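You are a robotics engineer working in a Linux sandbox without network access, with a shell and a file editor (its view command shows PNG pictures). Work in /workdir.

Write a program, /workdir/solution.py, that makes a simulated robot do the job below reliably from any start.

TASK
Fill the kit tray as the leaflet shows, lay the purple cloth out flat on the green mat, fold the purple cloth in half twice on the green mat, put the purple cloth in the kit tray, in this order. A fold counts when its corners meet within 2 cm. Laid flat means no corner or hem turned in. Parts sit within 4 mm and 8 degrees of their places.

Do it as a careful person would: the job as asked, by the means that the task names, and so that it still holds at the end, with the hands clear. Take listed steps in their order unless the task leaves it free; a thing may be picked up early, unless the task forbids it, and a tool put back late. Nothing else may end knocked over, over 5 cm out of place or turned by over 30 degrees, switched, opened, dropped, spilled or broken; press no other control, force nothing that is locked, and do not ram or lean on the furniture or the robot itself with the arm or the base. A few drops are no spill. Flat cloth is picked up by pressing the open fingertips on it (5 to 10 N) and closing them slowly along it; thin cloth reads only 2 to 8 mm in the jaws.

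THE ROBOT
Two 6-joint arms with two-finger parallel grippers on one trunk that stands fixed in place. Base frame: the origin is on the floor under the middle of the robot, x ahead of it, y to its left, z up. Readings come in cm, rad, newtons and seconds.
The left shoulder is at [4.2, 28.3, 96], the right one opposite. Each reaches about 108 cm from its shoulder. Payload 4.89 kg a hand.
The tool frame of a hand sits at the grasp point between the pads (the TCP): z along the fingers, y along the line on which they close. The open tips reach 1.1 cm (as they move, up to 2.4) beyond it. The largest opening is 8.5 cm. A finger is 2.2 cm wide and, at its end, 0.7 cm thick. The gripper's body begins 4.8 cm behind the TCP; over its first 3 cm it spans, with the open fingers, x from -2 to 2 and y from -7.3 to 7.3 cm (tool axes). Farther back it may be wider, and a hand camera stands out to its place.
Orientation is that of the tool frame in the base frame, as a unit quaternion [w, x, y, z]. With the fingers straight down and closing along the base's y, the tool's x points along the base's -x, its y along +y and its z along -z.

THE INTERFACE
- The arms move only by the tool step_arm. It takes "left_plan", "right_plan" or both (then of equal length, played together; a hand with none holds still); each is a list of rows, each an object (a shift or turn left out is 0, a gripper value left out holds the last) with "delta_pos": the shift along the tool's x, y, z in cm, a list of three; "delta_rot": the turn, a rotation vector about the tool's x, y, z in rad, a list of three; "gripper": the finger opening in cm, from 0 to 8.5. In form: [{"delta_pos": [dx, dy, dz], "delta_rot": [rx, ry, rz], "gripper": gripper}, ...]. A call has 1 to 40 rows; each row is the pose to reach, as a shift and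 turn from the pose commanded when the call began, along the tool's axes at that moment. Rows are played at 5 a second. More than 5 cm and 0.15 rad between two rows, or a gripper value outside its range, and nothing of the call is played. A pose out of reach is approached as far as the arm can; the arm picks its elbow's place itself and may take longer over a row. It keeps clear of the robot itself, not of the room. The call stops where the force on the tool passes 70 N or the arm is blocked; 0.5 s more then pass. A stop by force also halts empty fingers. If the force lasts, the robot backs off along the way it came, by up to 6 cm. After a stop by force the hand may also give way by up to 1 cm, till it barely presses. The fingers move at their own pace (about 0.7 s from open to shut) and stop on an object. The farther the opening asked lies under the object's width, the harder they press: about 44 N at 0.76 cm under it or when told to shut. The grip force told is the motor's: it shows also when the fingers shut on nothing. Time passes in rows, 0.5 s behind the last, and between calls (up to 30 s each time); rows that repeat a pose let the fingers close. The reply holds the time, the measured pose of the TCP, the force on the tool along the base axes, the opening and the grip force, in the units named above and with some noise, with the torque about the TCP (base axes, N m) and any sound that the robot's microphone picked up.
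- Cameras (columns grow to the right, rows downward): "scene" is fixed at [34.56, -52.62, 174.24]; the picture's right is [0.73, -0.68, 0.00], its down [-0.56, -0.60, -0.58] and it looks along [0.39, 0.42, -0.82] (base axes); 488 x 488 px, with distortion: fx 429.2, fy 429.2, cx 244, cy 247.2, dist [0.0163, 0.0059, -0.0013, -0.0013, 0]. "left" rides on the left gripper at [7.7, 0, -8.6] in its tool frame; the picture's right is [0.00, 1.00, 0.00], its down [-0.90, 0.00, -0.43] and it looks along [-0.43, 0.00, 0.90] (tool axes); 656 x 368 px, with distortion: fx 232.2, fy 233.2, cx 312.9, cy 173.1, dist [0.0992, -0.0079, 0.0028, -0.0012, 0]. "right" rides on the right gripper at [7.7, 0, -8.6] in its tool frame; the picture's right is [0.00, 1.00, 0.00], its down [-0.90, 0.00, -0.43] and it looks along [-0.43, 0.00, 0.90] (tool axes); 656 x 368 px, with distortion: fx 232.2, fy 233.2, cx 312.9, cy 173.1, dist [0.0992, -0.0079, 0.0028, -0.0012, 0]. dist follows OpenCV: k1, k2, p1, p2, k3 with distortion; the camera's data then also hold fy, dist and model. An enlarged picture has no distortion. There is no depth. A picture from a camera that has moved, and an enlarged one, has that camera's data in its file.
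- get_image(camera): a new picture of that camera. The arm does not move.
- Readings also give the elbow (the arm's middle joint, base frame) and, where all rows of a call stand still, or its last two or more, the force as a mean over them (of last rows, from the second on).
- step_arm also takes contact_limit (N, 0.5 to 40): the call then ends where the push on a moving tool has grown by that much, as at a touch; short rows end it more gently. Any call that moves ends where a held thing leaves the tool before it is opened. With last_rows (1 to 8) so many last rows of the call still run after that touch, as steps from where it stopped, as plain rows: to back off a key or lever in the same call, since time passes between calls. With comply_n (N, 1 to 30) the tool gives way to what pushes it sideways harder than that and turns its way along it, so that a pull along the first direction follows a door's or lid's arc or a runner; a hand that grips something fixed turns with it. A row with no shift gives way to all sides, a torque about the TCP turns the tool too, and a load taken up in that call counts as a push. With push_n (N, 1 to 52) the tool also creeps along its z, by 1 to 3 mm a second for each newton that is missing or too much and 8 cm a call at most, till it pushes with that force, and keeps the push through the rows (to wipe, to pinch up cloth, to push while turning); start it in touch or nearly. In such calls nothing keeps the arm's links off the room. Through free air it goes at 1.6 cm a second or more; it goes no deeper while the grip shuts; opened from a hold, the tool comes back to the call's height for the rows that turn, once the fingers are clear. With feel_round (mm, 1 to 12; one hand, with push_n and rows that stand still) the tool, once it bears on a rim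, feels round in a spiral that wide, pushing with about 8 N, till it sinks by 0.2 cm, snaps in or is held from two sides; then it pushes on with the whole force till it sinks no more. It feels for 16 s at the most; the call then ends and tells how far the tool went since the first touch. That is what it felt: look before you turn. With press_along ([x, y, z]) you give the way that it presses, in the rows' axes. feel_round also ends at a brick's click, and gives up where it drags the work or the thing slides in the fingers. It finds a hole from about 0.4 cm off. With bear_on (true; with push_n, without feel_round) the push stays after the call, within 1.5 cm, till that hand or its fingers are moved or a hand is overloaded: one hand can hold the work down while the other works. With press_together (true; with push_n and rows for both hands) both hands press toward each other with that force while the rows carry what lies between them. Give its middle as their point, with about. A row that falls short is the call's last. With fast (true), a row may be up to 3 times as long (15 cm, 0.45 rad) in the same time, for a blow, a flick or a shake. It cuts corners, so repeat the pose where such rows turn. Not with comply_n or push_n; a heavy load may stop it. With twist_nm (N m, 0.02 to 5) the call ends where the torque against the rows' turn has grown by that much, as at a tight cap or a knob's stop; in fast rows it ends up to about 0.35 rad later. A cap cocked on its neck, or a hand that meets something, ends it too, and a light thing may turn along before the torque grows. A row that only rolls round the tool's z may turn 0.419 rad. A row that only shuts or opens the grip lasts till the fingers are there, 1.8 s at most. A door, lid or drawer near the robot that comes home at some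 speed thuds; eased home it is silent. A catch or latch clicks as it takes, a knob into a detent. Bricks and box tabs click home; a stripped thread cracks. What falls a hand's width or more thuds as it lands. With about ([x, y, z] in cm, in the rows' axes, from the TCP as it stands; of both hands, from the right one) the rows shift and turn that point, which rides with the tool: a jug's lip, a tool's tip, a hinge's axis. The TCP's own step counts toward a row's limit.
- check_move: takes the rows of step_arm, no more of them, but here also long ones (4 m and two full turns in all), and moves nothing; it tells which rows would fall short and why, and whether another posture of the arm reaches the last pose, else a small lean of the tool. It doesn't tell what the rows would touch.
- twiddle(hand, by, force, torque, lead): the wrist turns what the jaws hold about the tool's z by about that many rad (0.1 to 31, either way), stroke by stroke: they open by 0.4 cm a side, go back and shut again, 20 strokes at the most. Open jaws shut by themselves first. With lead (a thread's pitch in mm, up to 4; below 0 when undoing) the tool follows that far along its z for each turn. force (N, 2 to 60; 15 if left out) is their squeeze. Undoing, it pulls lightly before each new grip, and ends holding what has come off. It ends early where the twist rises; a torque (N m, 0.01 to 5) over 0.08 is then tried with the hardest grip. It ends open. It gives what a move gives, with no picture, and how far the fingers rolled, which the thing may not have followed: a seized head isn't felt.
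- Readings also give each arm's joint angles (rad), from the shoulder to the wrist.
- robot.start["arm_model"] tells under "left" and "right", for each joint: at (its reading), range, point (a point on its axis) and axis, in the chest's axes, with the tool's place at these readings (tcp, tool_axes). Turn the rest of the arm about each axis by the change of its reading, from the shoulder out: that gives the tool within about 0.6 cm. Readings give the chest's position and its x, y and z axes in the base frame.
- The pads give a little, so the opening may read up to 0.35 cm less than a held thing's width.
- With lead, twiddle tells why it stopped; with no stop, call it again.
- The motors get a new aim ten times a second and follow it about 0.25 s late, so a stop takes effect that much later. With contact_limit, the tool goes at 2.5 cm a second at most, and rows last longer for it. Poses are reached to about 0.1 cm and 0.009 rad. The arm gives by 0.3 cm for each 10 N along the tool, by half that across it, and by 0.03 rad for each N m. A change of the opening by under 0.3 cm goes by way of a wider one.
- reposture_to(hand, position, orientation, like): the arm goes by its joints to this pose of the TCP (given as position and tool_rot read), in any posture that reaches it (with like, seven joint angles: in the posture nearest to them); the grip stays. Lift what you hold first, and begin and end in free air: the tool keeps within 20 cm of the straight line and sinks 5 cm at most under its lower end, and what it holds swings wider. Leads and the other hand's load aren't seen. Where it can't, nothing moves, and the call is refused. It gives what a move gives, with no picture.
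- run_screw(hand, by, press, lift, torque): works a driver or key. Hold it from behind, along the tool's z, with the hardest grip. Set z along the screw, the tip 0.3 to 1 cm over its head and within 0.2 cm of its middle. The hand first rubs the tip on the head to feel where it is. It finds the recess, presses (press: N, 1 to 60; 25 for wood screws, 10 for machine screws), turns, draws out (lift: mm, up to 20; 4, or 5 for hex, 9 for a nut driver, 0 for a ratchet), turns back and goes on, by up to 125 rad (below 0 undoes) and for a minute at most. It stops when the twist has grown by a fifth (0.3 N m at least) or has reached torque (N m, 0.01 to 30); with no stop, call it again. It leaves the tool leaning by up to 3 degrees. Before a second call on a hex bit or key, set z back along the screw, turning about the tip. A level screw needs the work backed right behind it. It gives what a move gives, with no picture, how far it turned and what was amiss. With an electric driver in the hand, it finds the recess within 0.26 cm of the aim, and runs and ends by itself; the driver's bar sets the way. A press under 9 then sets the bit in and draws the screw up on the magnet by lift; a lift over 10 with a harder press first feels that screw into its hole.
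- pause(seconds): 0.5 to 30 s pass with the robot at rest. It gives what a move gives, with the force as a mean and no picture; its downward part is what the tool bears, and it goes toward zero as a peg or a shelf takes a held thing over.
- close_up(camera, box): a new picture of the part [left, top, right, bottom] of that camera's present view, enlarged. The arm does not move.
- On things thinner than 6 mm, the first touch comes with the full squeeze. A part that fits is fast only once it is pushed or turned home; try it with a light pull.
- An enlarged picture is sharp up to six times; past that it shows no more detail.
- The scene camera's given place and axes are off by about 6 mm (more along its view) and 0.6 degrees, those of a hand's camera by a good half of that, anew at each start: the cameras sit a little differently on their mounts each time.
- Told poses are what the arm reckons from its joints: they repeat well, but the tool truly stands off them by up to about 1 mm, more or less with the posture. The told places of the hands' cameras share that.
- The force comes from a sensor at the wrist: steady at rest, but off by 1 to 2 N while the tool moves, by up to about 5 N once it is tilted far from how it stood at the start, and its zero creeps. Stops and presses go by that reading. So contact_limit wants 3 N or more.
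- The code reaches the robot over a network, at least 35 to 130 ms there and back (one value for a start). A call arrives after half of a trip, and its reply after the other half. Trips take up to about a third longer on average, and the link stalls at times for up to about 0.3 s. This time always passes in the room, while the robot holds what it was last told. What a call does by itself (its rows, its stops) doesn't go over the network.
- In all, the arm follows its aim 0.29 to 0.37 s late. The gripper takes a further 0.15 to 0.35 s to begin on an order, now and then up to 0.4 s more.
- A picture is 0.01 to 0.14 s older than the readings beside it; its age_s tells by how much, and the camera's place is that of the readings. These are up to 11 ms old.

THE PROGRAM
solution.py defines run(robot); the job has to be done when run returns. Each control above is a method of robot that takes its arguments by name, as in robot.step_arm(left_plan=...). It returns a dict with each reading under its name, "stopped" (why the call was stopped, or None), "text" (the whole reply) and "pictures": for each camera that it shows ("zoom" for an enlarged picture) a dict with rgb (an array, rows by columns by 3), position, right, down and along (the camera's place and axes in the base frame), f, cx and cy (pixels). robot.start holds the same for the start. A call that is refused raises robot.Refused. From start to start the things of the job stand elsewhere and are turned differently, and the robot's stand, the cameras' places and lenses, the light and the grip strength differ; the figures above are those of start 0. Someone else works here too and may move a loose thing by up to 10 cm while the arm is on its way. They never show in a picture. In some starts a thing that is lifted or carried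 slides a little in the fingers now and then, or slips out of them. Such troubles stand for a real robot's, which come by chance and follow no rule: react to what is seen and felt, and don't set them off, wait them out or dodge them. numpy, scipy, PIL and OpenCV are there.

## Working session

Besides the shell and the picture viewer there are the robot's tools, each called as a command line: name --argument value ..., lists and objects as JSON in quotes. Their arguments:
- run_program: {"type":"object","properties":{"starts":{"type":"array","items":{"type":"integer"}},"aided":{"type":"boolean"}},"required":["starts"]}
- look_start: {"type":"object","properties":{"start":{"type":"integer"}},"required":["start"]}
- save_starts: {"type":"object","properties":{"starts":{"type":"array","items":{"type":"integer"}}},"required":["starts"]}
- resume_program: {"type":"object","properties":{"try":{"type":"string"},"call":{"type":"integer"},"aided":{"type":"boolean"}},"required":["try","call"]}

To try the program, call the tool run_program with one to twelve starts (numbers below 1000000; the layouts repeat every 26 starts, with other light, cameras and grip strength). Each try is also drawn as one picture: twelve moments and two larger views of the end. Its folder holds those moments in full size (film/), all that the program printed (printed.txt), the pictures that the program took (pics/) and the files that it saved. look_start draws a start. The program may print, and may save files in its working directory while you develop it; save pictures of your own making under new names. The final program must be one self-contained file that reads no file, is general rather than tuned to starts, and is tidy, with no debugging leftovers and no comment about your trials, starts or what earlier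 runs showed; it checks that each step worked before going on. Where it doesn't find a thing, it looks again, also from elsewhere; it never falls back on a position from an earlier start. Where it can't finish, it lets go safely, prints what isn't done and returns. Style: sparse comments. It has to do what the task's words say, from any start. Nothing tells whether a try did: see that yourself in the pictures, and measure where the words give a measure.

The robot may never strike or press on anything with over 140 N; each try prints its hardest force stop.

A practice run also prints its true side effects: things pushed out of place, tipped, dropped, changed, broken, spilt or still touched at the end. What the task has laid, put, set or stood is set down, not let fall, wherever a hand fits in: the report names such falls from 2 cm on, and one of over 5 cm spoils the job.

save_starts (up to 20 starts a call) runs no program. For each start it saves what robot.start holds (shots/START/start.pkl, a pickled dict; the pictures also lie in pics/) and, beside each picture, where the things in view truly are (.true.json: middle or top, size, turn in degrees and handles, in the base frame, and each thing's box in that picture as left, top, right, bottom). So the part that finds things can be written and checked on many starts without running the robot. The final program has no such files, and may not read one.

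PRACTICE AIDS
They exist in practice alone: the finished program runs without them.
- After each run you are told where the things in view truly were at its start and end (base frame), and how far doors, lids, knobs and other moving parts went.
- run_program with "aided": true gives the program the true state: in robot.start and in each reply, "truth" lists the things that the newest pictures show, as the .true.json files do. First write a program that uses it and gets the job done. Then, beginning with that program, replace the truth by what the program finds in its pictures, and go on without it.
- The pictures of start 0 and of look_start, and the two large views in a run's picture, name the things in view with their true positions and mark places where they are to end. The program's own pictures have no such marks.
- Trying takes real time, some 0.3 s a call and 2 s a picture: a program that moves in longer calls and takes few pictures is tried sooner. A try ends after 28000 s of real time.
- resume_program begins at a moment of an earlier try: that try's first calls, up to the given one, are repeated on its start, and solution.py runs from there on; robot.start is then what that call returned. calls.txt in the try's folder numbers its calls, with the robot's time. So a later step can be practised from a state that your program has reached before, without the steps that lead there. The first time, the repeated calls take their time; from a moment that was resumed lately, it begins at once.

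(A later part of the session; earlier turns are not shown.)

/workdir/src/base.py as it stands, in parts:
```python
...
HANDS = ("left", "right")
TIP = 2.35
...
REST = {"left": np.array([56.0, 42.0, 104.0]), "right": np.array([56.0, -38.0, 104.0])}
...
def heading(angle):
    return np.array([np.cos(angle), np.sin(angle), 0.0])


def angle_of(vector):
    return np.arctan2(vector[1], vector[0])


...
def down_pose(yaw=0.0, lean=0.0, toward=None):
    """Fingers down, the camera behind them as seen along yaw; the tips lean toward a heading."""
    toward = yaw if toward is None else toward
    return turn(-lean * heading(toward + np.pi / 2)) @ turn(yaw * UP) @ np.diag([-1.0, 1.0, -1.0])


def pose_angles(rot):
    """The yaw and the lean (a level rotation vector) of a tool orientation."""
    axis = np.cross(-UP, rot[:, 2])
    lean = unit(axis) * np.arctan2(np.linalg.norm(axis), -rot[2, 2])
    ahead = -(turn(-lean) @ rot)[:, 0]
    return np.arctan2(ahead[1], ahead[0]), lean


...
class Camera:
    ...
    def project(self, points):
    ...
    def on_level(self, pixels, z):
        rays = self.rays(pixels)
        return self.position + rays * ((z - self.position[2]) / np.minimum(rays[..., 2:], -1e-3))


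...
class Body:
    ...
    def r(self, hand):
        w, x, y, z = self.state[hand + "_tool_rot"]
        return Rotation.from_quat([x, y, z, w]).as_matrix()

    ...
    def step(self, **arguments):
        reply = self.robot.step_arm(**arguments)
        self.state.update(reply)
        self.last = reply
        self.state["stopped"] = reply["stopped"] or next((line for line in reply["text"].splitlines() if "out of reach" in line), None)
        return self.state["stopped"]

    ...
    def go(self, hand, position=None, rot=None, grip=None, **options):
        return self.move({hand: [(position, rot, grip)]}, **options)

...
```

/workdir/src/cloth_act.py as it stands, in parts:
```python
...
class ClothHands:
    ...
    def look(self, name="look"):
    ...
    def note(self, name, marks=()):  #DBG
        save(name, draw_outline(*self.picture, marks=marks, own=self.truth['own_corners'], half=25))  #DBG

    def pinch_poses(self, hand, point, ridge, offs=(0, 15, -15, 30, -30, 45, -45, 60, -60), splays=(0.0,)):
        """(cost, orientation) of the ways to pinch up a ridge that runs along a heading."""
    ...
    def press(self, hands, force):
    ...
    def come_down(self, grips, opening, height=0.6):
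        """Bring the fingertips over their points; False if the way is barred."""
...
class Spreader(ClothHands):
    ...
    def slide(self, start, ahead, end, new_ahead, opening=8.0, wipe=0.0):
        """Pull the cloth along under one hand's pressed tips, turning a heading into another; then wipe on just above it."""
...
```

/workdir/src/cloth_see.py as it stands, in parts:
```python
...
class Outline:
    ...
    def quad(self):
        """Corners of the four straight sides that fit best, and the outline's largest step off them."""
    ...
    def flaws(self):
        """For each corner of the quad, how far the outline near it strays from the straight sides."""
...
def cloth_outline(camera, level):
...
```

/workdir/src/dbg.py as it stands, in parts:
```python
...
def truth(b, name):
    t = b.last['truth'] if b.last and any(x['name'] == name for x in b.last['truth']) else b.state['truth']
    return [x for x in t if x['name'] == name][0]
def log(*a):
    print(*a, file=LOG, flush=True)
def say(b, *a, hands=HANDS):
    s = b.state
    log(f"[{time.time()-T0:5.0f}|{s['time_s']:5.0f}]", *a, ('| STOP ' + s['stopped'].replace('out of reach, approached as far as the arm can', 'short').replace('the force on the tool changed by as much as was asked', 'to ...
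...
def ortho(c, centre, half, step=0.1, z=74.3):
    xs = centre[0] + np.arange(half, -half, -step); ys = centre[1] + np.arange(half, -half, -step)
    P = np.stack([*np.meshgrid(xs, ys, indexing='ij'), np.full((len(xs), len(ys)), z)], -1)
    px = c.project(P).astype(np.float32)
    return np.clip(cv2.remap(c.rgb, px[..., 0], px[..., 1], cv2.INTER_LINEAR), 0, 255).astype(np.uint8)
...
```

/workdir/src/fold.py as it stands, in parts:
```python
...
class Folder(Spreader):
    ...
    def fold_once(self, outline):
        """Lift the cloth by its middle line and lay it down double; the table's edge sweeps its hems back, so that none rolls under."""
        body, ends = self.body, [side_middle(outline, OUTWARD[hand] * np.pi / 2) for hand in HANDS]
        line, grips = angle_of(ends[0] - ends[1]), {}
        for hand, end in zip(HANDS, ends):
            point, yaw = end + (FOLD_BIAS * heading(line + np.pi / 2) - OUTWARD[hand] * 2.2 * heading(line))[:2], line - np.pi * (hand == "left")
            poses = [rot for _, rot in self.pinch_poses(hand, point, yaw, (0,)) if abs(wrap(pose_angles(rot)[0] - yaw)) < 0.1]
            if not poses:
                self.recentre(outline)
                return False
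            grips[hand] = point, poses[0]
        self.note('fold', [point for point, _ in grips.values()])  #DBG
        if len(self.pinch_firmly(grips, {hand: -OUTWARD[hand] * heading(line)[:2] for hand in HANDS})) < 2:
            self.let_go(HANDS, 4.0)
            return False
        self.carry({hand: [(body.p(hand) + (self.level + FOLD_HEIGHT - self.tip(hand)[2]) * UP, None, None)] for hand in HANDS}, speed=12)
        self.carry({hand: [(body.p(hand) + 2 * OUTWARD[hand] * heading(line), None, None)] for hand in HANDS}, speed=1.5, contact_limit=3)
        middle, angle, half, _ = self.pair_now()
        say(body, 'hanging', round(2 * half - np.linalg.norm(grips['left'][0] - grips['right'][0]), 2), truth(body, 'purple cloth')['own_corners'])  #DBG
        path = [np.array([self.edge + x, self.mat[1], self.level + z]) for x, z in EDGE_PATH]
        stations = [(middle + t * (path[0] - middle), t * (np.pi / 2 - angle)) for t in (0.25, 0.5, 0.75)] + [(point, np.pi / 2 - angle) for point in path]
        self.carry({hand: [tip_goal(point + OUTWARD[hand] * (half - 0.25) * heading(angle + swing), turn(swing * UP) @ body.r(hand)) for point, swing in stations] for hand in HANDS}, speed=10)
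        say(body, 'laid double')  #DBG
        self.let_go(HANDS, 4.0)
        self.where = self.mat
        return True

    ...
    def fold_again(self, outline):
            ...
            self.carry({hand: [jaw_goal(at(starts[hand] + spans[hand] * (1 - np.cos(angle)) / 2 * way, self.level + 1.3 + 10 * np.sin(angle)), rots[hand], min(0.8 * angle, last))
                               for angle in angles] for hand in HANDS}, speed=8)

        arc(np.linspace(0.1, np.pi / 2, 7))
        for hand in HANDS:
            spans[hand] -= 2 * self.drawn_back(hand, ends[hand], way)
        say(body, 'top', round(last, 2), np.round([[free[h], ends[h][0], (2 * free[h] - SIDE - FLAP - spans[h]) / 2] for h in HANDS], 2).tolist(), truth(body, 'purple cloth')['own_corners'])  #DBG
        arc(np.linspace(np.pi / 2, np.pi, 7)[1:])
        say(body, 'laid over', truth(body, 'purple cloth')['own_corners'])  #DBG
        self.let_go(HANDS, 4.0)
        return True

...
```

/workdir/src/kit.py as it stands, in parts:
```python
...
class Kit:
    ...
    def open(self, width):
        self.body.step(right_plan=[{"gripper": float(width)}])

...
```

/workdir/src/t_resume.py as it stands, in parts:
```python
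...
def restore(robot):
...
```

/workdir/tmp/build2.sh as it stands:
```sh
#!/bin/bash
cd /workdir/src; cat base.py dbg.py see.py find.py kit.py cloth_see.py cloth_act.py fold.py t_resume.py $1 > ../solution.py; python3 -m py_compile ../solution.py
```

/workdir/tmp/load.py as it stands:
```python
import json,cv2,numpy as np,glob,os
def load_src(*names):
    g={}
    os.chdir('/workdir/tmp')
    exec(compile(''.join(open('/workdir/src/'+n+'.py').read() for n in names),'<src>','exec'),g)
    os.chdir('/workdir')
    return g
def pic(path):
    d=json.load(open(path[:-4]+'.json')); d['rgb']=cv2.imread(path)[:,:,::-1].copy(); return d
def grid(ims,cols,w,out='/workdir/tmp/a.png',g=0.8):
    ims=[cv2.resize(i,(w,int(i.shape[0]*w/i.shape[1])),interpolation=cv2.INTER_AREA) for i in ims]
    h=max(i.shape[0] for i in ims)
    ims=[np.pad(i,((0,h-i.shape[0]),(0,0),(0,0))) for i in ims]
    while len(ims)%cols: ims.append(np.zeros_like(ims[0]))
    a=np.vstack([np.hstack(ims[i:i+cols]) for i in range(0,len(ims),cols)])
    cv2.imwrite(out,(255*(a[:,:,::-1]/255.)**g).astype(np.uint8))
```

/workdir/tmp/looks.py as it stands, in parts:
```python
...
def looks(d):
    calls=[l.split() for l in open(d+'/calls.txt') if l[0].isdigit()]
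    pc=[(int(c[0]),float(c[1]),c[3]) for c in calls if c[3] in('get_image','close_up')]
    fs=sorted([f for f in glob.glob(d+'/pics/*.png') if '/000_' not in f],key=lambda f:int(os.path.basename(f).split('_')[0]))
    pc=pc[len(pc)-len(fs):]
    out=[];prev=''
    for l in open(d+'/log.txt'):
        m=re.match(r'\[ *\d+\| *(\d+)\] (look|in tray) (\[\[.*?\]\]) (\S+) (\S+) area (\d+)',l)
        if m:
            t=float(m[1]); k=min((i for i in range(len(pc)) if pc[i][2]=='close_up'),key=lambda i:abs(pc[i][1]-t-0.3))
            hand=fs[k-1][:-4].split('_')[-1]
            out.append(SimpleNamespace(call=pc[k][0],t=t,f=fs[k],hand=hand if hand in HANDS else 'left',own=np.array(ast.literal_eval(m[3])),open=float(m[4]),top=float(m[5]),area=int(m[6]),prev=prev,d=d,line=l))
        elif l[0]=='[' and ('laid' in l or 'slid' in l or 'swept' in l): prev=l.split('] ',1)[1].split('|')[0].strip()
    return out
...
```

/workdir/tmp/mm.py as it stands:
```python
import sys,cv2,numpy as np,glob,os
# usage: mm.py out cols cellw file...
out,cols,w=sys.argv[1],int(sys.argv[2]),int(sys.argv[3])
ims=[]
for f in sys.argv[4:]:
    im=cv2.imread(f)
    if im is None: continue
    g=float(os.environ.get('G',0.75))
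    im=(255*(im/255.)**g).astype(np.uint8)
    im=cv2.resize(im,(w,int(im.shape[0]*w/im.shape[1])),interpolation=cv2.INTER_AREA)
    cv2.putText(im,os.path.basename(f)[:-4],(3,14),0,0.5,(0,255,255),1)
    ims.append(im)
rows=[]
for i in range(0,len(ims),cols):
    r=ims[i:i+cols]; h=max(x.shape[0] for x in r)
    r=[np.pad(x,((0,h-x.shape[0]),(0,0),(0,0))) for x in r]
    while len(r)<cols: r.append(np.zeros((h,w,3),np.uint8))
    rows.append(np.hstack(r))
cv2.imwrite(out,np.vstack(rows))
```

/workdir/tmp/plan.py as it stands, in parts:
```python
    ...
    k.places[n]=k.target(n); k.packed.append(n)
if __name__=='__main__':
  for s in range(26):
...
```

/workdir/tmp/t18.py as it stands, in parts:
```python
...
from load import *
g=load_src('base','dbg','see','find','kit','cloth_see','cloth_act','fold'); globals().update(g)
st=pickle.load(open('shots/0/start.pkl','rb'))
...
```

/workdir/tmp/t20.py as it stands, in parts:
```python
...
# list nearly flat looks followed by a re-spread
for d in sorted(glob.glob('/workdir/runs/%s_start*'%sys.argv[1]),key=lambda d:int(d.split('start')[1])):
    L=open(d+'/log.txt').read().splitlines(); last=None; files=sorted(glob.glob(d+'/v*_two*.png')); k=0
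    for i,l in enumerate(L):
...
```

View /workdir/tmp/m.png

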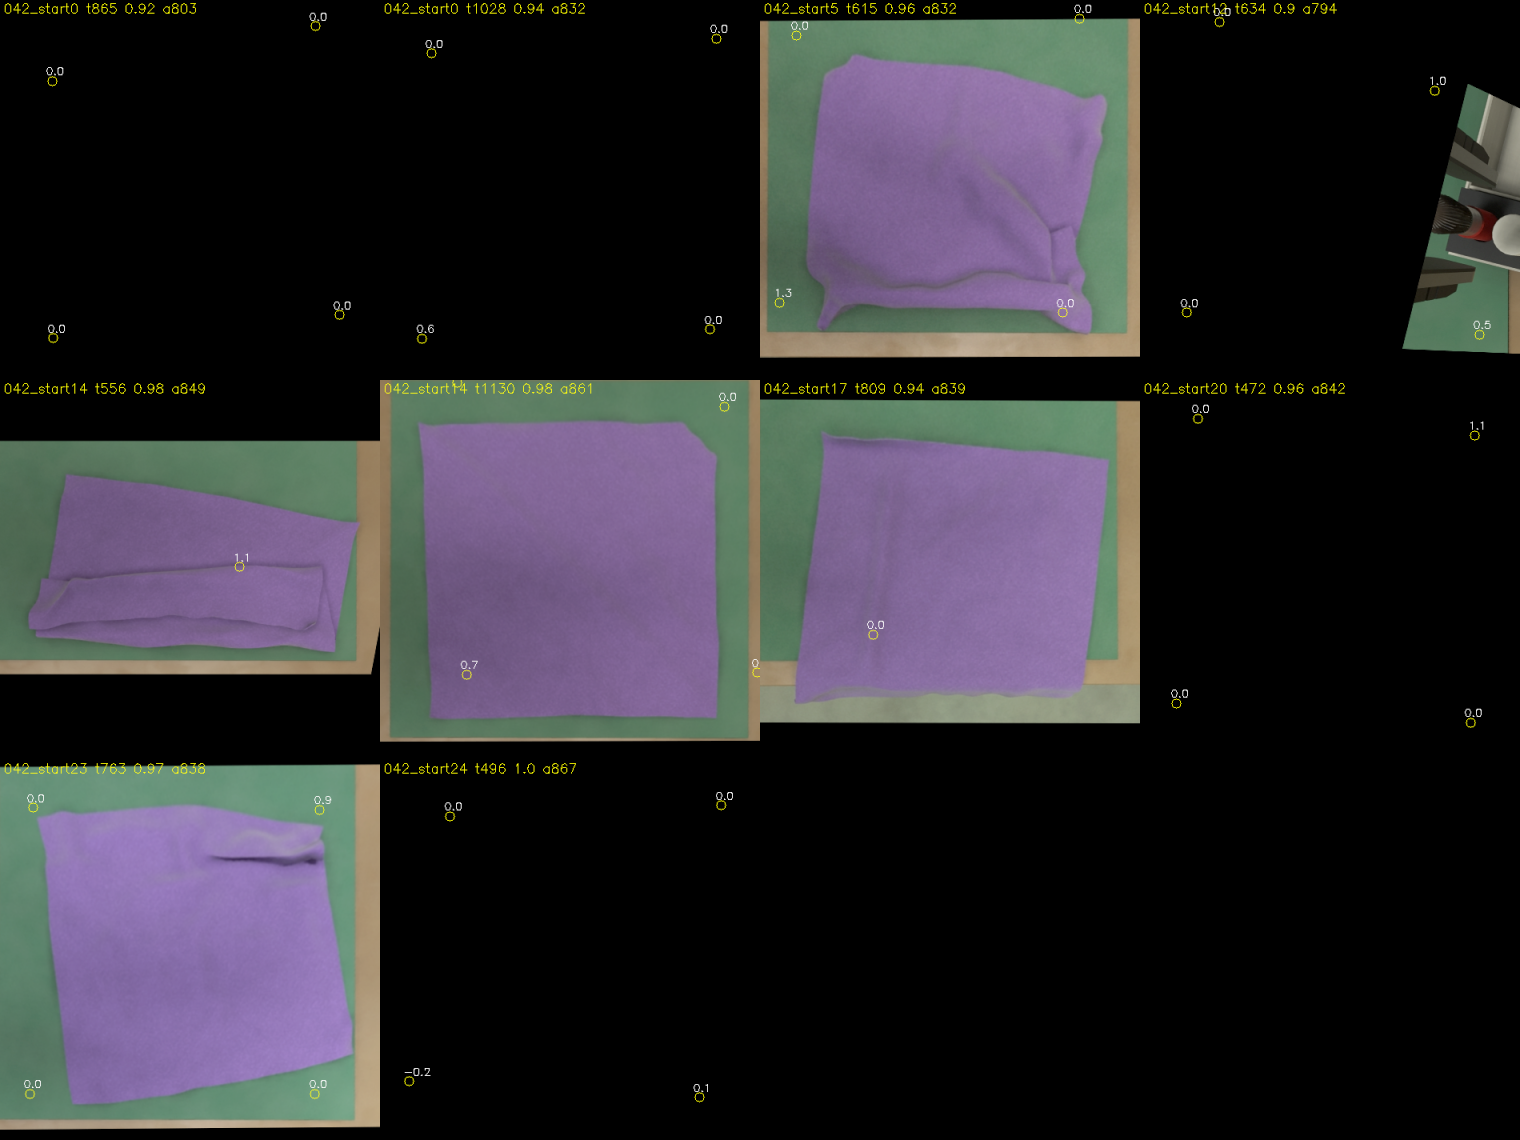

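```bash
cd /workdir && ls runs/042_start0/pics | grep png | tr '\n' ' '; echo; ls runs/042_start14/pics | grep png | tr '\n' ' '; echo; R=runs/042_start; G=0.75 python3 tmp/mm.py tmp/m.png 4 380 ${R}0/v18* ${R}0/v22* ${R}5/v10* $(ls ${R}12/v*two* | sed -n 7p) $(ls ${R}14/v*two* | sed -n 5p)  $(ls ${R}20/v*two* | sed -n 2p) $(ls ${R}23/v*two* | sed -n 6p) $(ls ${R}24/v*two* | sed -n 3p)
```

```text
000_left.png 000_right.png 000_scene.png 002_left.png 003_right.png 007_left.png 009_left.png 012_left.png 014_left.png 017_left.png 019_left.png 023_right.png 026_right.png 029_right.png 031_right.png 034_right.png 036_right.png 040_right.png 042_right.png 054_right.png 057_right.png 060_zoom.png 064_zoom.png 070_zoom.png 080_zoom.png 082_zoom.png 084_right.png 088_zoom.png 091_zoom.png 097_zoom.png 104_zoom.png 108_right.png 111_zoom.png 115_zoom.png 121_zoom.png 127_zoom.png 131_right.png 134_zoom.png 138_zoom.png 144_zoom.png 150_zoom.png 154_right.png 157_zoom.png 160_zoom.png 166_zoom.png 173_zoom.png 176_right.png 186_right.png 190_left.png 191_zoom.png 205_left.png 206_zoom.png 223_left.png 224_zoom.png 237_left.png 238_zoom.png 256_left.png 257_zoom.png 273_left.png 274_zoom.png 291_left.png 292_zoom.png 309_left.png 310_zoom.png 326_left.png 327_zoom.png 340_left.png 341_zoom.png 358_left.png 359_zoom.png 382_left.png 383_zoom.png 400_left.png 401_zoom.png 417_left.png 418_zoom.png 428_left.png 429_zoom.png 439_left.png 440_zoom.png 451_left.png 452_zoom.png 462_left.png 463_zoom.png 474_left.png 475_zoom.png 485_left.png 486_zoom.png 496_left.png 497_zoom.png 508_left.png 509_zoom.png 530_left.png 531_zoom.png 546_left.png 547_zoom.png 558_left.png 559_zoom.png 569_left.png 570_zoom.png 580_left.png 581_zoom.png 592_left.png 593_zoom.png 603_left.png 604_zoom.png 625_left.png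 626_zoom.png 
000_left.png 000_right.png 000_scene.png 002_left.png 003_right.png 007_left.png 009_left.png 012_left.png 014_left.png 017_left.png 019_left.png 023_right.png 026_right.png 029_right.png 031_right.png 034_right.png 036_right.png 040_right.png 042_right.png 045_right.png 047_right.png 051_zoom.png 055_zoom.png 061_zoom.png 071_zoom.png 073_zoom.png 076_right.png 079_zoom.png 083_zoom.png 089_zoom.png 096_zoom.png 099_right.png 103_zoom.png 106_zoom.png 112_zoom.png 119_zoom.png 123_right.png 126_zoom.png 130_zoom.png 136_zoom.png 142_zoom.png 146_right.png 149_zoom.png 153_zoom.png 164_right.png 167_zoom.png 171_zoom.png 176_zoom.png 183_zoom.png 186_right.png 198_right.png 201_left.png 202_zoom.png 217_left.png 218_zoom.png 235_left.png 236_zoom.png 255_left.png 256_zoom.png 279_left.png 280_zoom.png 298_left.png 299_zoom.png 311_left.png 312_zoom.png 323_left.png 324_zoom.png 336_left.png 337_zoom.png 347_left.png 348_zoom.png 378_left.png 379_zoom.png 401_left.png 402_zoom.png 414_left.png 415_zoom.png 425_left.png 426_zoom.png 438_left.png 439_zoom.png 450_left.png 451_zoom.png 462_left.png 463_zoom.png 480_left.png 481_zoom.png 498_left.png 499_zoom.png 511_left.png 512_zoom.png 529_left.png 530_zoom.png 551_left.png 552_zoom.png 565_left.png 566_zoom.png 582_left.png 583_zoom.png 605_left.png 606_zoom.png 617_left.png 618_zoom.png 629_left.png 630_zoom.png 641_left.png 642_zoom.png 663_left.png 664_zoom.png 676_left.png 677_zoom.png 687_left.png 688_zoom.png 
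```

View /workdir/tmp/m.png

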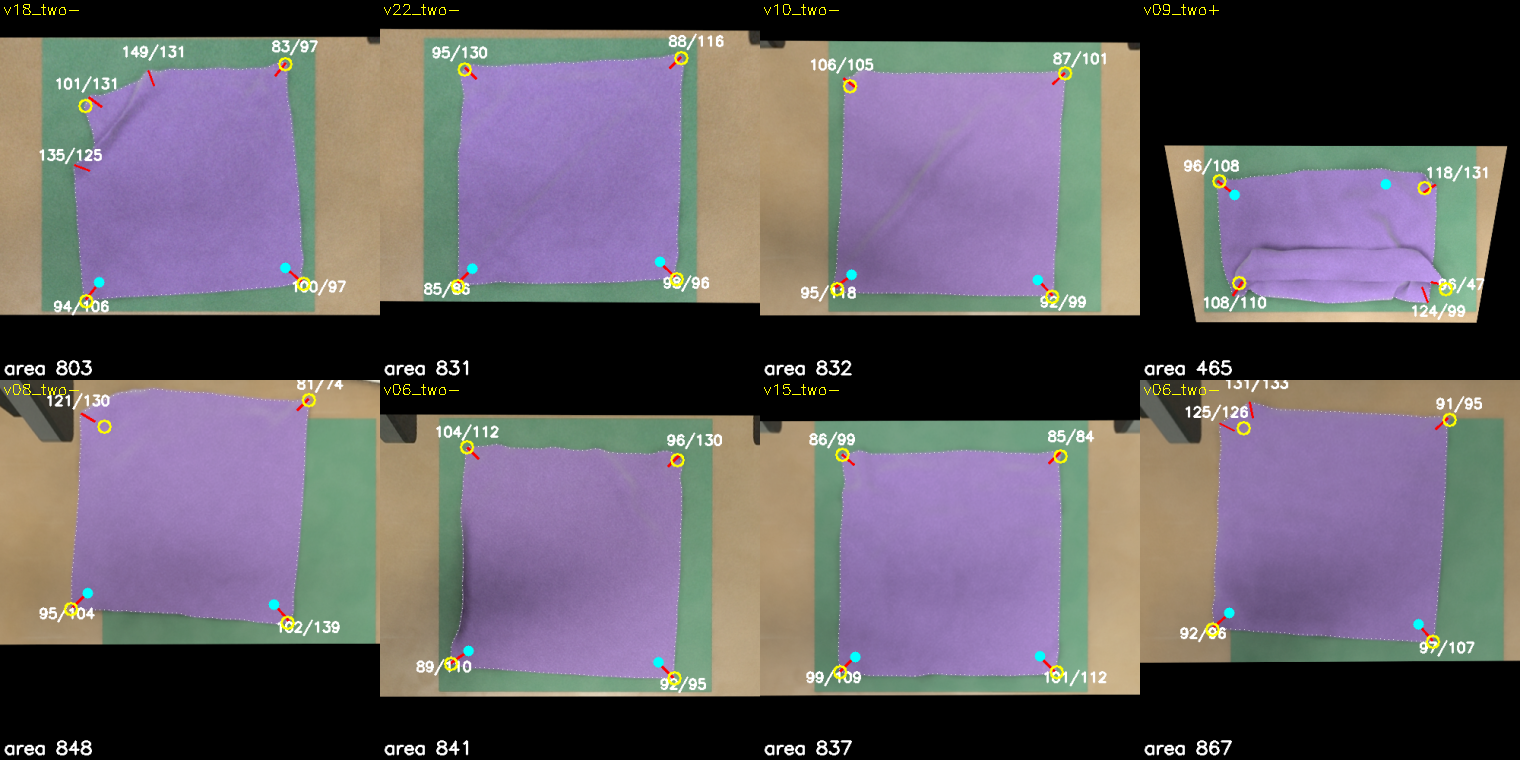

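```bash
cd /workdir && cat > tmp/t21.py <<'E'
import sys; sys.path.insert(0,'/workdir/tmp')
from load import *
import re
g=load_src('base','dbg','see','find','kit','cloth_see'); globals().update(g)
def looks(d):
    names=sorted(glob.glob(d+'/pics/*.png'),key=lambda f:int(os.path.basename(f).split('_')[0])); num=lambda f:int(os.path.basename(f).split('_')[0])
    zl=[b for a,b in zip(names,names[1:]) if a.endswith('left.png') and b.endswith('zoom.png') and num(b)==num(a)+1]
    out=[]; k=0
    for l in open(d+'/log.txt'):
        m=re.match(r'\[ *\d+\| *(\d+)\] (look|edge|turned) (\[\[.*?\]\]) (\S+) (\S+) area (\d+) off (\S+)',l)
        if m and k<len(zl):
            out.append(SimpleNamespace(t=int(m[1]),kind=m[2],own=np.array(eval(m[3])),open=float(m[4]),top=float(m[5]),area=int(m[6]),file=zl[k],line=l,act='')); k+=1
        elif out:
            if ' laid double' in l: out[-1].act='FOLD'
            elif ' laid over' in l: out[-1].act='FOLD2'
            elif '] laid' in l: out[-1].act={'1':'+','-1':'-'}[l.split('laid ')[1].split()[0]]+('W' if 'True' in l else 'n')
            elif '] slid' in l: out[-1].act='s'+l.split('slid ')[1].split(']')[0].replace('.','')+']'
            elif l.startswith('   rub'): out[-1].act=re.findall(r"'(\w+)'",l)[-1].upper()+out[-1].act[1:]
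            elif l.startswith('   op '): out[-1].act=l.split()[1]+' '+out[-1].act
    return out
def show(k,half=19,label=''):
    c=Camera(pic(k.file)); o=cloth_outline(c,74.3)
    centre=o.centre if o is not None else k.own[:,:2].mean(0)
    im=ortho(c,centre,half,0.08)
    f=lambda p:(int((centre[1]+half-p[1])/.08),int((centre[0]+half-p[0])/.08))
    for p in k.own: cv2.circle(im,f(p),6,(255,255,0),1); cv2.putText(im,'%.1f'%(p[2]-74.3),f(p+[0.6,0.6,0]),0,0.45,(255,255,255),1)
    cv2.putText(im,f"{k.file.split('/')[-3][4:]} t{k.t} {k.open} a{k.area} {k.act} {label}",(4,16),0,0.55,(255,255,0),1)
    return im
if __name__=='__main__':
  if len(sys.argv)>2:
    ims=[]
    for s,t in eval(sys.argv[2]):
        L=looks(f'runs/{sys.argv[1]}_start{s}')
        if isinstance(t,tuple): ims+=[show(k) for k in L if t[0]<=k.t<=t[1]]
        else: ims.append(show(min(L,key=lambda k:abs(k.t-t))))
    grid(ims,5,310,'/workdir/tmp/m.png',0.75)
  else:
    for d in sorted(glob.glob('runs/%s_start*'%sys.argv[1]),key=lambda d:int(d.split('start')[1])):
        prev=False
        for k in looks(d):
            if k.area>720:
                o=cloth_outline(Camera(pic(k.file)),74.3); q=o.quad()[0]; s=''
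                for sx,sy in ((-1,1),(-1,-1),(1,1),(1,-1)):
                    j=np.argmax((q-q.mean(0))@[sx,sy]); c=k.own[np.argmin(np.linalg.norm(k.own[:,:2]-q[j],axis=1))]
                    e=np.linalg.norm(c[:2]-q[j]); s+=' %-9s'%('hang' if c[2]<73.6 else '.' if e<0.9 and c[2]<75.1 else '%.1f/%.1f'%(e,c[2]-74.3))
                print(d.split('start')[1] if not prev else '',k.t,k.area,s,k.act); prev=True
            else: prev=False
E
python3 tmp/t21.py 042
```

```text
0 743 808  .         1.0/0.0   1.2/0.0   .         NEAR[-13  -0]
0 772 819  .         .         1.7/0.0   .         NEAR[-9 -1]
 786 733  hang      hang      .         .         s[9 0]
 801 819  .         .         2.1/0.0   .         LEFT[ 0 11]
 819 829  1.1/-0.2  .         1.2/-0.2  .         BACK[  0 -11]
 836 838  .         1.0/0.0   .         .         CORNER[-2 -2]
 850 852  .         .         .         .         s[5 5]
 865 803  1.4/0.0   .         2.9/0.0   .         -W
0 946 739  1.5/0.6   1.4/0.0   0.9/0.6   .         NEAR[-13  -0]
0 976 833  .         .         .         .         LEFT[ 0 11]
 994 832  .         .         1.2/-0.2  .         BACK[  1 -11]
 1011 832  .         .         .         .         CORNER[ 2 -2]
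 1028 832  .         .         .         .         -W
5 488 812  1.2/1.3   .         1.8/0.0   .         NEAR[-12  -1]
 504 730  hang      hang      1.8/0.0   .         s[9 1]
 519 851  0.9/1.4   .         2.1/0.0   .         CORNER[1 1]
 534 856  0.7/1.3   .         2.0/0.0   .         s[-4 -5]
 551 849  0.8/1.4   .         2.0/0.0   .         CORNER[ 1 -1]
 567 854  0.7/1.4   .         1.9/0.0   .         s[-3  3]
 584 838  1.1/1.3   .         2.0/0.0   .         CORNER[-2  2]
 600 844  0.7/0.9   .         1.8/-0.2  .         s[ 4 -4]
 615 832  0.5/1.3   .         1.7/0.0   .         -W
5 790 821  .         0.6/1.7   .         0.6/1.7   NEAR[-10   1]
 806 750  hang      hang      0.3/0.9   .         s[ 9 -0]
 823 852  .         0.6/1.6   0.3/0.9   .         FOLD
7 507 721  4.0/0.2   .         2.6/0.0   .         BACK[  0 -12]
 526 734  3.9/0.2   .         2.4/0.1   .         -W
7 684 827  0.5/0.9   .         .         4.0/1.4   NEAR[-14   3]
 701 732  hang      hang      .         3.9/1.2   s[ 9 -1]
 716 839  0.4/0.9   .         0.3/0.8   4.2/1.2   CORNER[ 2 -2]
 734 857  0.3/0.9   .         0.6/0.8   1.7/2.1   CORNER[1 1]
 748 863  0.3/0.9   .         .         1.5/2.0   s[-4 -1]
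 764 845  0.8/0.9   .         .         1.5/2.1   CORNER[-2  2]
 778 865  .         .         .         1.4/2.1   s[ 5 -4]
 793 853  0.3/0.8   .         .         1.5/2.1   FOLD
7 1073 812  .         .         1.1/0.3   2.0/2.1   NEAR[-10   0]
 1089 734  hang      hang      1.1/0.4   1.9/2.1   s[10  0]
 1105 833  .         .         1.3/0.3   2.3/2.1   LEFT[ 0 11]
 1124 846  .         .         1.4/0.1   1.8/2.1   s[  0 -10]
 1142 843  .         .         1.3/0.3   2.1/2.1   BACK[ 0 -0]
 1156 844  .         .         1.3/0.3   2.1/2.1   FOLD
8 542 847  .         0.3/0.8   .         .         NEAR[-6  0]
 557 749  hang      hang      .         .         s[10 -0]
 579 864  .         0.2/0.8   .         .         FOLD
10 697 826  .         0.8/1.4   1.6/0.0   .         NEAR[-9 -1]
 710 752  hang      hang      0.7/1.3   .         s[9 0]
 725 847  .         0.9/1.4   .         .         FOLD
10 1106 793  .         .         .         1.2/0.0   NEAR[-10   2]
 1120 737  hang      hang      1.0/0.8   .         s[ 9 -0]
 1134 840  .         .         0.9/0.6   .         CORNER[ 1 -1]
 1148 863  .         .         .         .         s[-3  4]
 1164 848  .         .         0.9/0.8   .         CORNER[-1  1]
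12 634 794  .         .         1.0/0.0   5.6/1.0   -W
12 818 747  .         4.9/-0.2  3.3/1.2   3.0/0.0   NEAR[-9  0]
12 849 850  .         .         3.2/1.2   1.1/0.3   CORNER[1 1]
 868 865  .         .         3.2/1.1   .         s[-5 -5]
 884 847  .         .         3.2/1.1   .         FOLD
14 500 799  .         0.9/1.1   5.4/0.0   .         NEAR[-10  -2]
 515 739  hang      hang      4.1/0.0   .         s[10  1]
 538 841  .         0.9/1.1   5.9/0.0   .         CORNER[2 2]
 556 849  .         0.9/1.1   5.4/0.0   .         -n
14 686 795  .         2.0/1.3   4.1/0.8   .         NEAR[-10  -2]
 701 741  hang      hang      3.6/0.0   0.2/0.8   s[10  1]
 722 845  .         1.8/1.3   5.1/0.5   0.3/0.8   CORNER[2 2]
 741 849  .         1.8/1.3   4.7/0.0   .         CORNER[-2 -2]
 755 870  .         1.9/1.3   .         .         FOLD
14 1073 797  .         .         .         3.8/0.0   NEAR[-4  2]
 1087 747  hang      hang      .         4.1/0.0   BACK[9 1]
 1108 845  .         .         .         4.2/0.0   CORNER[ 2 -2]
 1130 861  .         .         .         4.1/0.0   +W
14 1205 842  .         .         0.5/1.6   0.3/0.9   CORNER[-1 -1]
 1220 853  .         1.0/-0.2  0.3/1.7   0.4/1.0   s[4 4]
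17 476 749  .         0.7/1.2   1.5/0.0   4.3/0.0   NEAR[-7 -1]
 490 723  hang      hang      .         .         BACK[10 -0]
 506 856  .         0.5/1.3   .         .         FOLD
17 709 744  .         1.0/0.2   0.1/1.3   9.1/0.0   NEAR[-14  -0]
17 739 780  .         1.4/0.2   0.1/1.3   7.7/0.0   LEFT[ 0 11]
 758 853  .         .         0.1/1.3   4.1/0.0   BACK[ 1 -8]
 776 839  .         .         0.3/1.3   4.8/0.2   CORNER[ 2 -2]
 794 833  .         .         0.1/1.3   2.6/0.0   CORNER[-2 -2]
 809 839  .         .         0.3/1.3   2.8/0.4   
 865 789  .         .         0.4/1.4   3.1/0.1   NEAR[-8  8]
17 898 852  0.9/0.0   .         0.2/1.4   .         FOLD
17 1189 739  3.1/0.6   1.0/0.5   1.9/1.5   1.0/-0.1  NEAR[-14   3]
20 407 735  4.2/0.0   .         1.7/0.2   1.3/1.0   LEFT[ 0 11]
 425 729  4.9/0.2   .         3.0/0.1   1.3/1.0   BACK[  0 -12]
 443 842  2.0/0.0   .         .         1.6/1.0   CORNER[-2  2]
 457 855  1.3/-0.2  .         .         1.3/1.0   s[ 4 -4]
 472 842  1.8/0.0   .         .         1.4/1.1   -W
 506 773  1.3/-0.2  2.5/0.3   .         5.1/0.0   NEAR[-8 -0]
20 535 863  .         .         .         1.4/1.0   FOLD
20 653 729  hang      hang      .         1.1/0.0   BACK[10  2]
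 668 839  1.1/1.2   .         .         .         LEFT[ 0 11]
 686 850  1.1/1.0   .         .         .         BACK[ -0 -11]
 703 854  1.1/1.2   .         .         1.0/0.0   CORNER[-1  1]
 717 865  1.0/1.0   .         .         .         s[ 4 -4]
 731 842  1.1/1.2   .         0.4/0.8   .         FOLD
20 976 843  .         .         .         .         FOLD
23 413 797  .         .         .         3.1/0.1   NEAR[-10   2]
 428 753  hang      hang      .         .         s[ 9 -0]
 444 854  .         .         .         .         FOLD
23 731 776  .         .         .         1.5/0.2   NEAR[-10   3]
 747 734  hang      hang      .         0.3/1.0   s[9 0]
 763 838  .         .         .         0.2/0.9   -W
 816 724  1.8/0.0   3.0/0.0   .         0.3/0.8   NEAR[-7  1]
23 847 850  .         .         .         0.5/0.8   FOLD
24 446 770  .         .         4.0/1.6   .         NEAR[-11  -3]
 463 746  hang      hang      2.8/0.0   .         s[10  1]
 478 851  .         .         4.0/0.3   .         CORNER[2 2]
 496 867  .         .         3.4/0.0   .         -W
24 928 757  1.6/0.8   hang      2.0/2.1   .         NEAR[-5  2]
24 958 834  .         .         1.9/2.1   .         CORNER[2 2]
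 975 858  .         .         1.0/1.9   .         FOLD
25 430 783  1.4/-0.2  0.6/1.4   .         2.3/0.9   NEAR[-7 -0]
25 464 855  .         0.4/1.2   .         0.7/0.9   FOLD
```

```bash
cd /workdir && cat > tmp/t22.py <<'E'
import sys; sys.path.insert(0,'/workdir/tmp')
from t21 import *
ims=[]
for s,t,sx,sy in eval(sys.argv[2]):
    k=min(looks(f'runs/{sys.argv[1]}_start{s}'),key=lambda k:abs(k.t-t)); c=Camera(pic(k.file)); o=cloth_outline(c,74.3); q=o.quad()[0]
    j=np.argmax((q-q.mean(0))@[sx,sy]); centre=q[j]-2.5*np.array([sx,sy]); half=5
    im=ortho(c,centre,half,0.03); f=lambda p:(int((centre[1]+half-p[1])/.03),int((centre[0]+half-p[0])/.03))
    p=k.own[np.argmin(np.linalg.norm(k.own[:,:2]-q[j],axis=1))]
    cv2.circle(im,f(c.on_level(c.project(p),74.3)),5,(255,255,0),1); cv2.circle(im,f(q[j]),3,(255,0,0),-1)
    cv2.putText(im,f"s{s} t{k.t} {np.linalg.norm(p[:2]-q[j]):.1f}/{p[2]-74.3:.1f} flaw {o.flaws()[j]:.2f}",(4,16),0,0.55,(255,255,0),1); ims.append(im)
grid(ims,5,310,'/workdir/tmp/m.png',0.75)
E
python3 tmp/t22.py 042 "[(7,716,1,-1),(7,793,1,-1),(7,1156,1,-1),(12,884,1,1),(5,551,1,1),(5,551,-1,1),(14,755,-1,-1),(17,506,-1,-1),(14,1130,1,-1),(14,1205,1,1),(20,535,1,-1),(24,975,1,1),(24,496,1,1),(17,809,1,-1),(5,823,-1,-1)]"
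```

```text
(no output)
```

View /workdir/tmp/m.png

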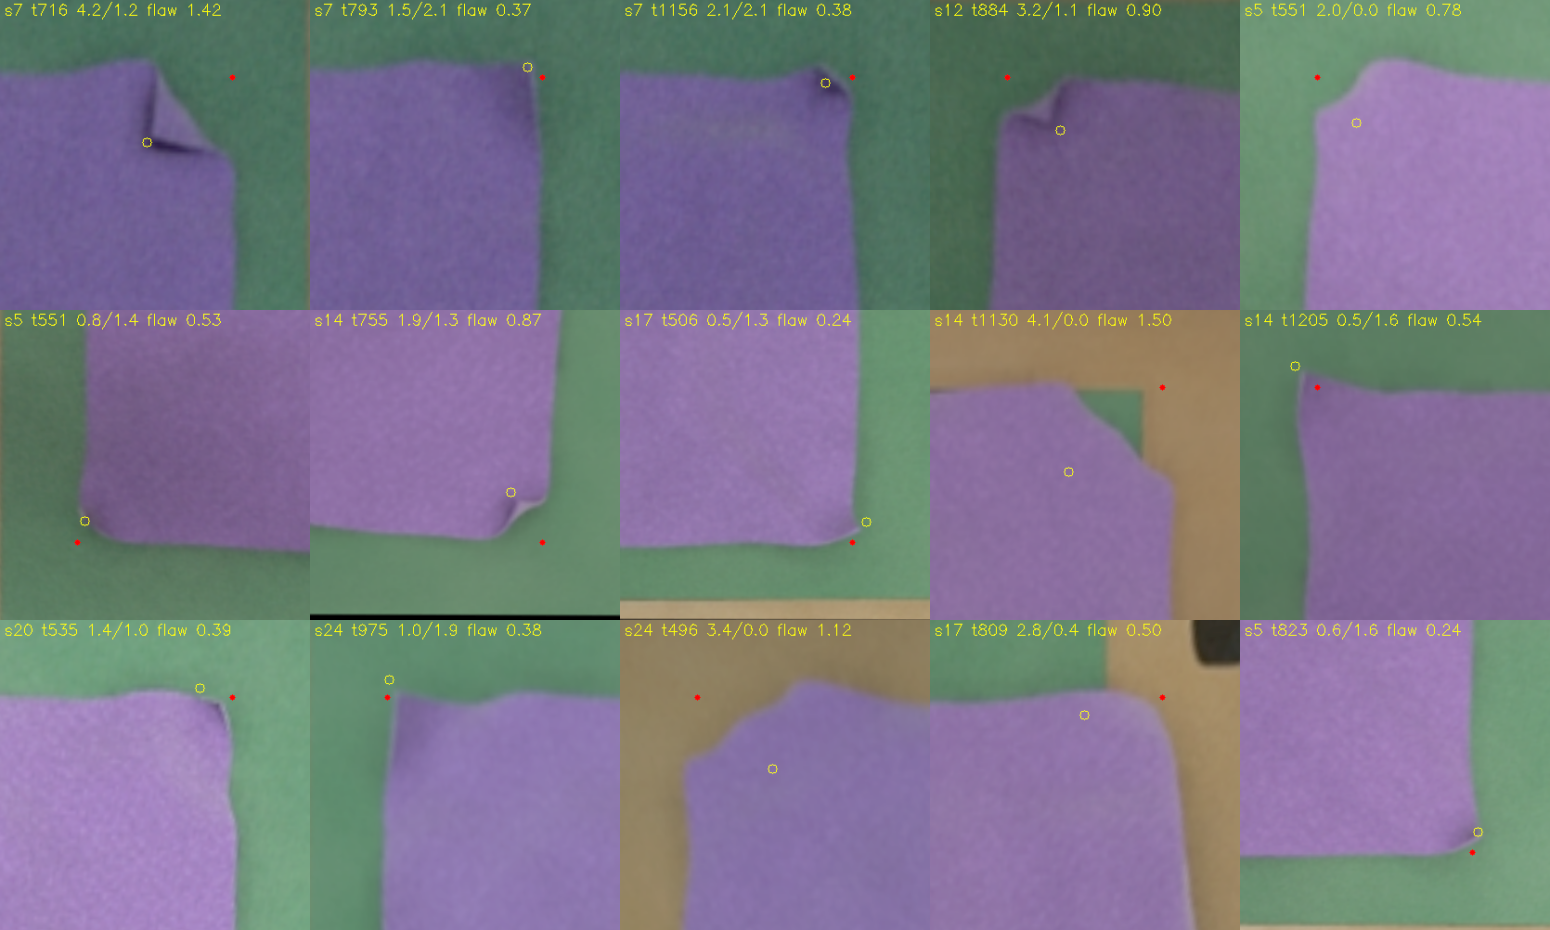

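```bash
cd /workdir && cat > src/t_iron.py <<'E'

def tip_reach(opening):
    return np.sqrt(5.7 ** 2 - (opening / 2 - 0.5) ** 2) - 3.3

def iron(w, pin, way, openings, force=4):
    body = w.body
    _, hand, rot = min(((cost + 0.05 * (hand == "right"), hand, rot) for hand in HANDS for cost, rot in w.pinch_poses(hand, pin + 3 * heading(way)[:2], way + np.pi / 2, (0, 15, -15))), key=lambda o: o[0])
    sign = np.sign(rot[:, 1] @ heading(way))
    if hand == "right":
        body.go("left", REST["left"], down_pose(), speed=24)
    w.come_down({hand: (pin + sign * openings[0] / 2 * rot[:2, 1], rot)}, openings[0], 0.3 - TIP + tip_reach(openings[0]))
    w.press([hand], force)
    say(body, 'pressed', np.round(np.degrees([pose_angles(rot)[0], np.arccos(-rot[2, 2])])), hands=[hand])
    rows = [{"gripper": float(o), "delta_pos": [0, float(sign * (o - openings[0]) / 2), float(tip_reach(openings[0]) - tip_reach(o))]} for o in openings[1:]]
    body.step(**{hand + "_plan": rows}, push_n=force)
    say(body, 'ironed', truth(body, 'purple cloth')['own_corners'], hands=[hand])
    body.go(hand, body.p(hand) - 4 * body.r(hand)[:, 2], speed=10)

def corner_of(o, sx, sy):
    q = o.quad()[0]
    c = q[np.argmax((q - q.mean(0)) @ [sx, sy])]
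    return c, angle_of(c - q.mean(0))

def run(robot):
    w, folds = restore(robot)
    o = w.look(); w.note('start')
    c, a = corner_of(o, 1, 1)
    iron(w, c - 6.2 * heading(a)[:2], a, np.linspace(0.6, 6.6, 16))
    c, a = corner_of(o, -1, 1)
    iron(w, c - 6.2 * heading(a)[:2], a, np.linspace(7.4, 3.0, 12))
    o = w.look(); w.note('dog')
    iron(w, c - 6.2 * heading(a)[:2], a, np.linspace(0.6, 6.6, 16))
    o = w.look(); w.note('ironed')
    w.slide(o.quad()[0].mean(0), 0.0, w.mat - [1, 0], np.pi / 2)
    o = w.look(); w.note('turned')
    print(open('log.txt').read())
E
tmp/build2.sh t_iron.py
```

```text
(no output)
```

resume_program --try "042_start23" --call 258 --aided true

```text
start 23: the program ran to its end; ended at 502 s after 41 calls; force stops 0; side effects: none; picture: runs/055_start23/film.png
truly, at the start (base frame, cm): kit tray middle [86.1, -3.1, 75.9], turned 150.0 degrees; foam block middle [78.4, -29.2, 76.1], turned -171.0 degrees; blue spray bottle middle [69.4, -47.8, 78.8], turned 34.0 degrees; green refill bottle middle [83.3, -53.3, 78.1], turned 23.0 degrees; yellow swab tube middle [101.0, -41.7, 77.6], turned 137.0 degrees; red lens brush middle [95.4, -33.9, 77.9], turned -68.0 degrees; purple cloth middle [80.2, 43.7, 76.1], its own corners [[70.9, 47.3, 74.1], [78.3, 43.6, 74.1], [77.0, 39.4, 77.4], [87.1, 55.4, 74.1]], 27% lying open; green mat top [81.5, 16.5, 74.2], turned -90.0 degrees; kit tray top [87.6, -0.5, 74.5], turned 150.0 degrees
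truly, at the end (base frame, cm): kit tray middle [80.5, -39.6, 75.7], turned 150.0 degrees; foam block middle [75.0, -49.0, 76.5], turned 149.0 degrees; blue spray bottle middle [81.4, -52.9, 80.8], turned 8.0 degrees; green refill bottle middle [76.8, -50.1, 80.1], turned 1.0 degrees; yellow swab tube middle [72.3, -47.4, 79.6], turned 108.0 degrees; red lens brush middle [68.2, -45.0, 79.9], turned -105.0 degrees; purple cloth middle [80.6, 16.6, 74.9], its own corners [[82.5, -1.1, 74.3], [65.0, 19.5, 74.3], [74.9, 33.9, 74.7], [98.1, 15.5, 74.3]], 67% lying open; green mat top [81.5, 16.5, 74.2], turned -90.0 degrees; kit tray top [82.0, -37.0, 74.3], turned 150.0 degrees
resumed 042_start23 443.6
[    6|  445] look [[65.8, 1.4, 74.3], [65.2, 30.5, 74.3], [94.7, 31.1, 75.0], [95.1, 1.8, 74.3]] 0.98 75.1 area 855 off 0.39 sides [29.46, 29.14, 29.55, 28.81] flaws [0.13, 0.2, 0.23, 0.36] 
[   14|  451] pressed [-45.   0.]  | l p[90.6, 26.8, 76.7] F[-1.1, 0.9, 5.5] o0.59 g0.1
[   29|  454] ironed [[68.2, 3.7, 74.3], [67.8, 33.0, 74.3], [97.5, 33.9, 74.8], [97.5, 4.2, 74.3]]  | l p[92.7, 28.8, 76.0] F[-0.8, -0.9, 2.7] o6.55 g0.0
[   40|  462] pressed [46.  0.]  | l p[67.1, 29.0, 75.7] F[-0.3, -0.1, 4.2] o7.53 g0.4
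[   49|  465] ironed [[68.2, 3.7, 74.3], [67.9, 32.3, 74.3], [97.4, 33.8, 74.9], [97.5, 4.2, 74.3]]  | l p[68.7, 27.5, 76.6] F[-0.1, 0.3, 5.6] o2.69 g0.4
[   60|  471] look [[68.2, 3.7, 74.3], [67.7, 33.0, 74.3], [97.4, 33.8, 74.9], [97.5, 4.2, 74.3]] 1.0 75.0 area 865 off 0.36 sides [29.69, 29.47, 29.19, 29.31] flaws [0.22, 0.14, 0.17, 0.36] 
[   69|  476] pressed [46.  0.]  | l p[69.5, 26.6, 76.7] F[-1.4, 0.3, 5.9] o0.62 g0.2
[   83|  480] ironed [[67.2, 4.4, 74.3], [67.0, 34.0, 74.3], [96.5, 34.3, 74.9], [96.8, 4.8, 74.3]]  | l p[67.4, 28.7, 76.0] F[1.2, -1.5, 6.2] o6.63 g2.4
[   93|  486] look [[67.2, 4.5, 74.3], [67.0, 34.0, 74.3], [96.5, 34.3, 74.9], [96.7, 4.8, 74.3]] 0.98 74.9 area 867 off 0.48 sides [29.61, 29.47, 29.42, 29.14] flaws [0.14, 0.14, 0.15, 0.46] 
[  116|  495] slid [-1. -3.] 0  | l p[80.6, 16.5, 75.5] F[1.7, -0.7, 7.1] o8.07 g2.5
[  130|  502] look [[82.5, -1.1, 74.3], [65.0, 19.5, 74.3], [74.9, 33.9, 74.7], [98.1, 15.5, 74.3]] 0.67 77.5 area 571 off 2.65 sides [20.08, 24.34, 23.79, 29.05] flaws [2.52, 0.54, 0.38, 2.4]
```

```bash
cd /workdir && G=0.7 python3 tmp/mm.py tmp/m.png 4 380 runs/055_start23/v*.png
```

```text
(no output)
```

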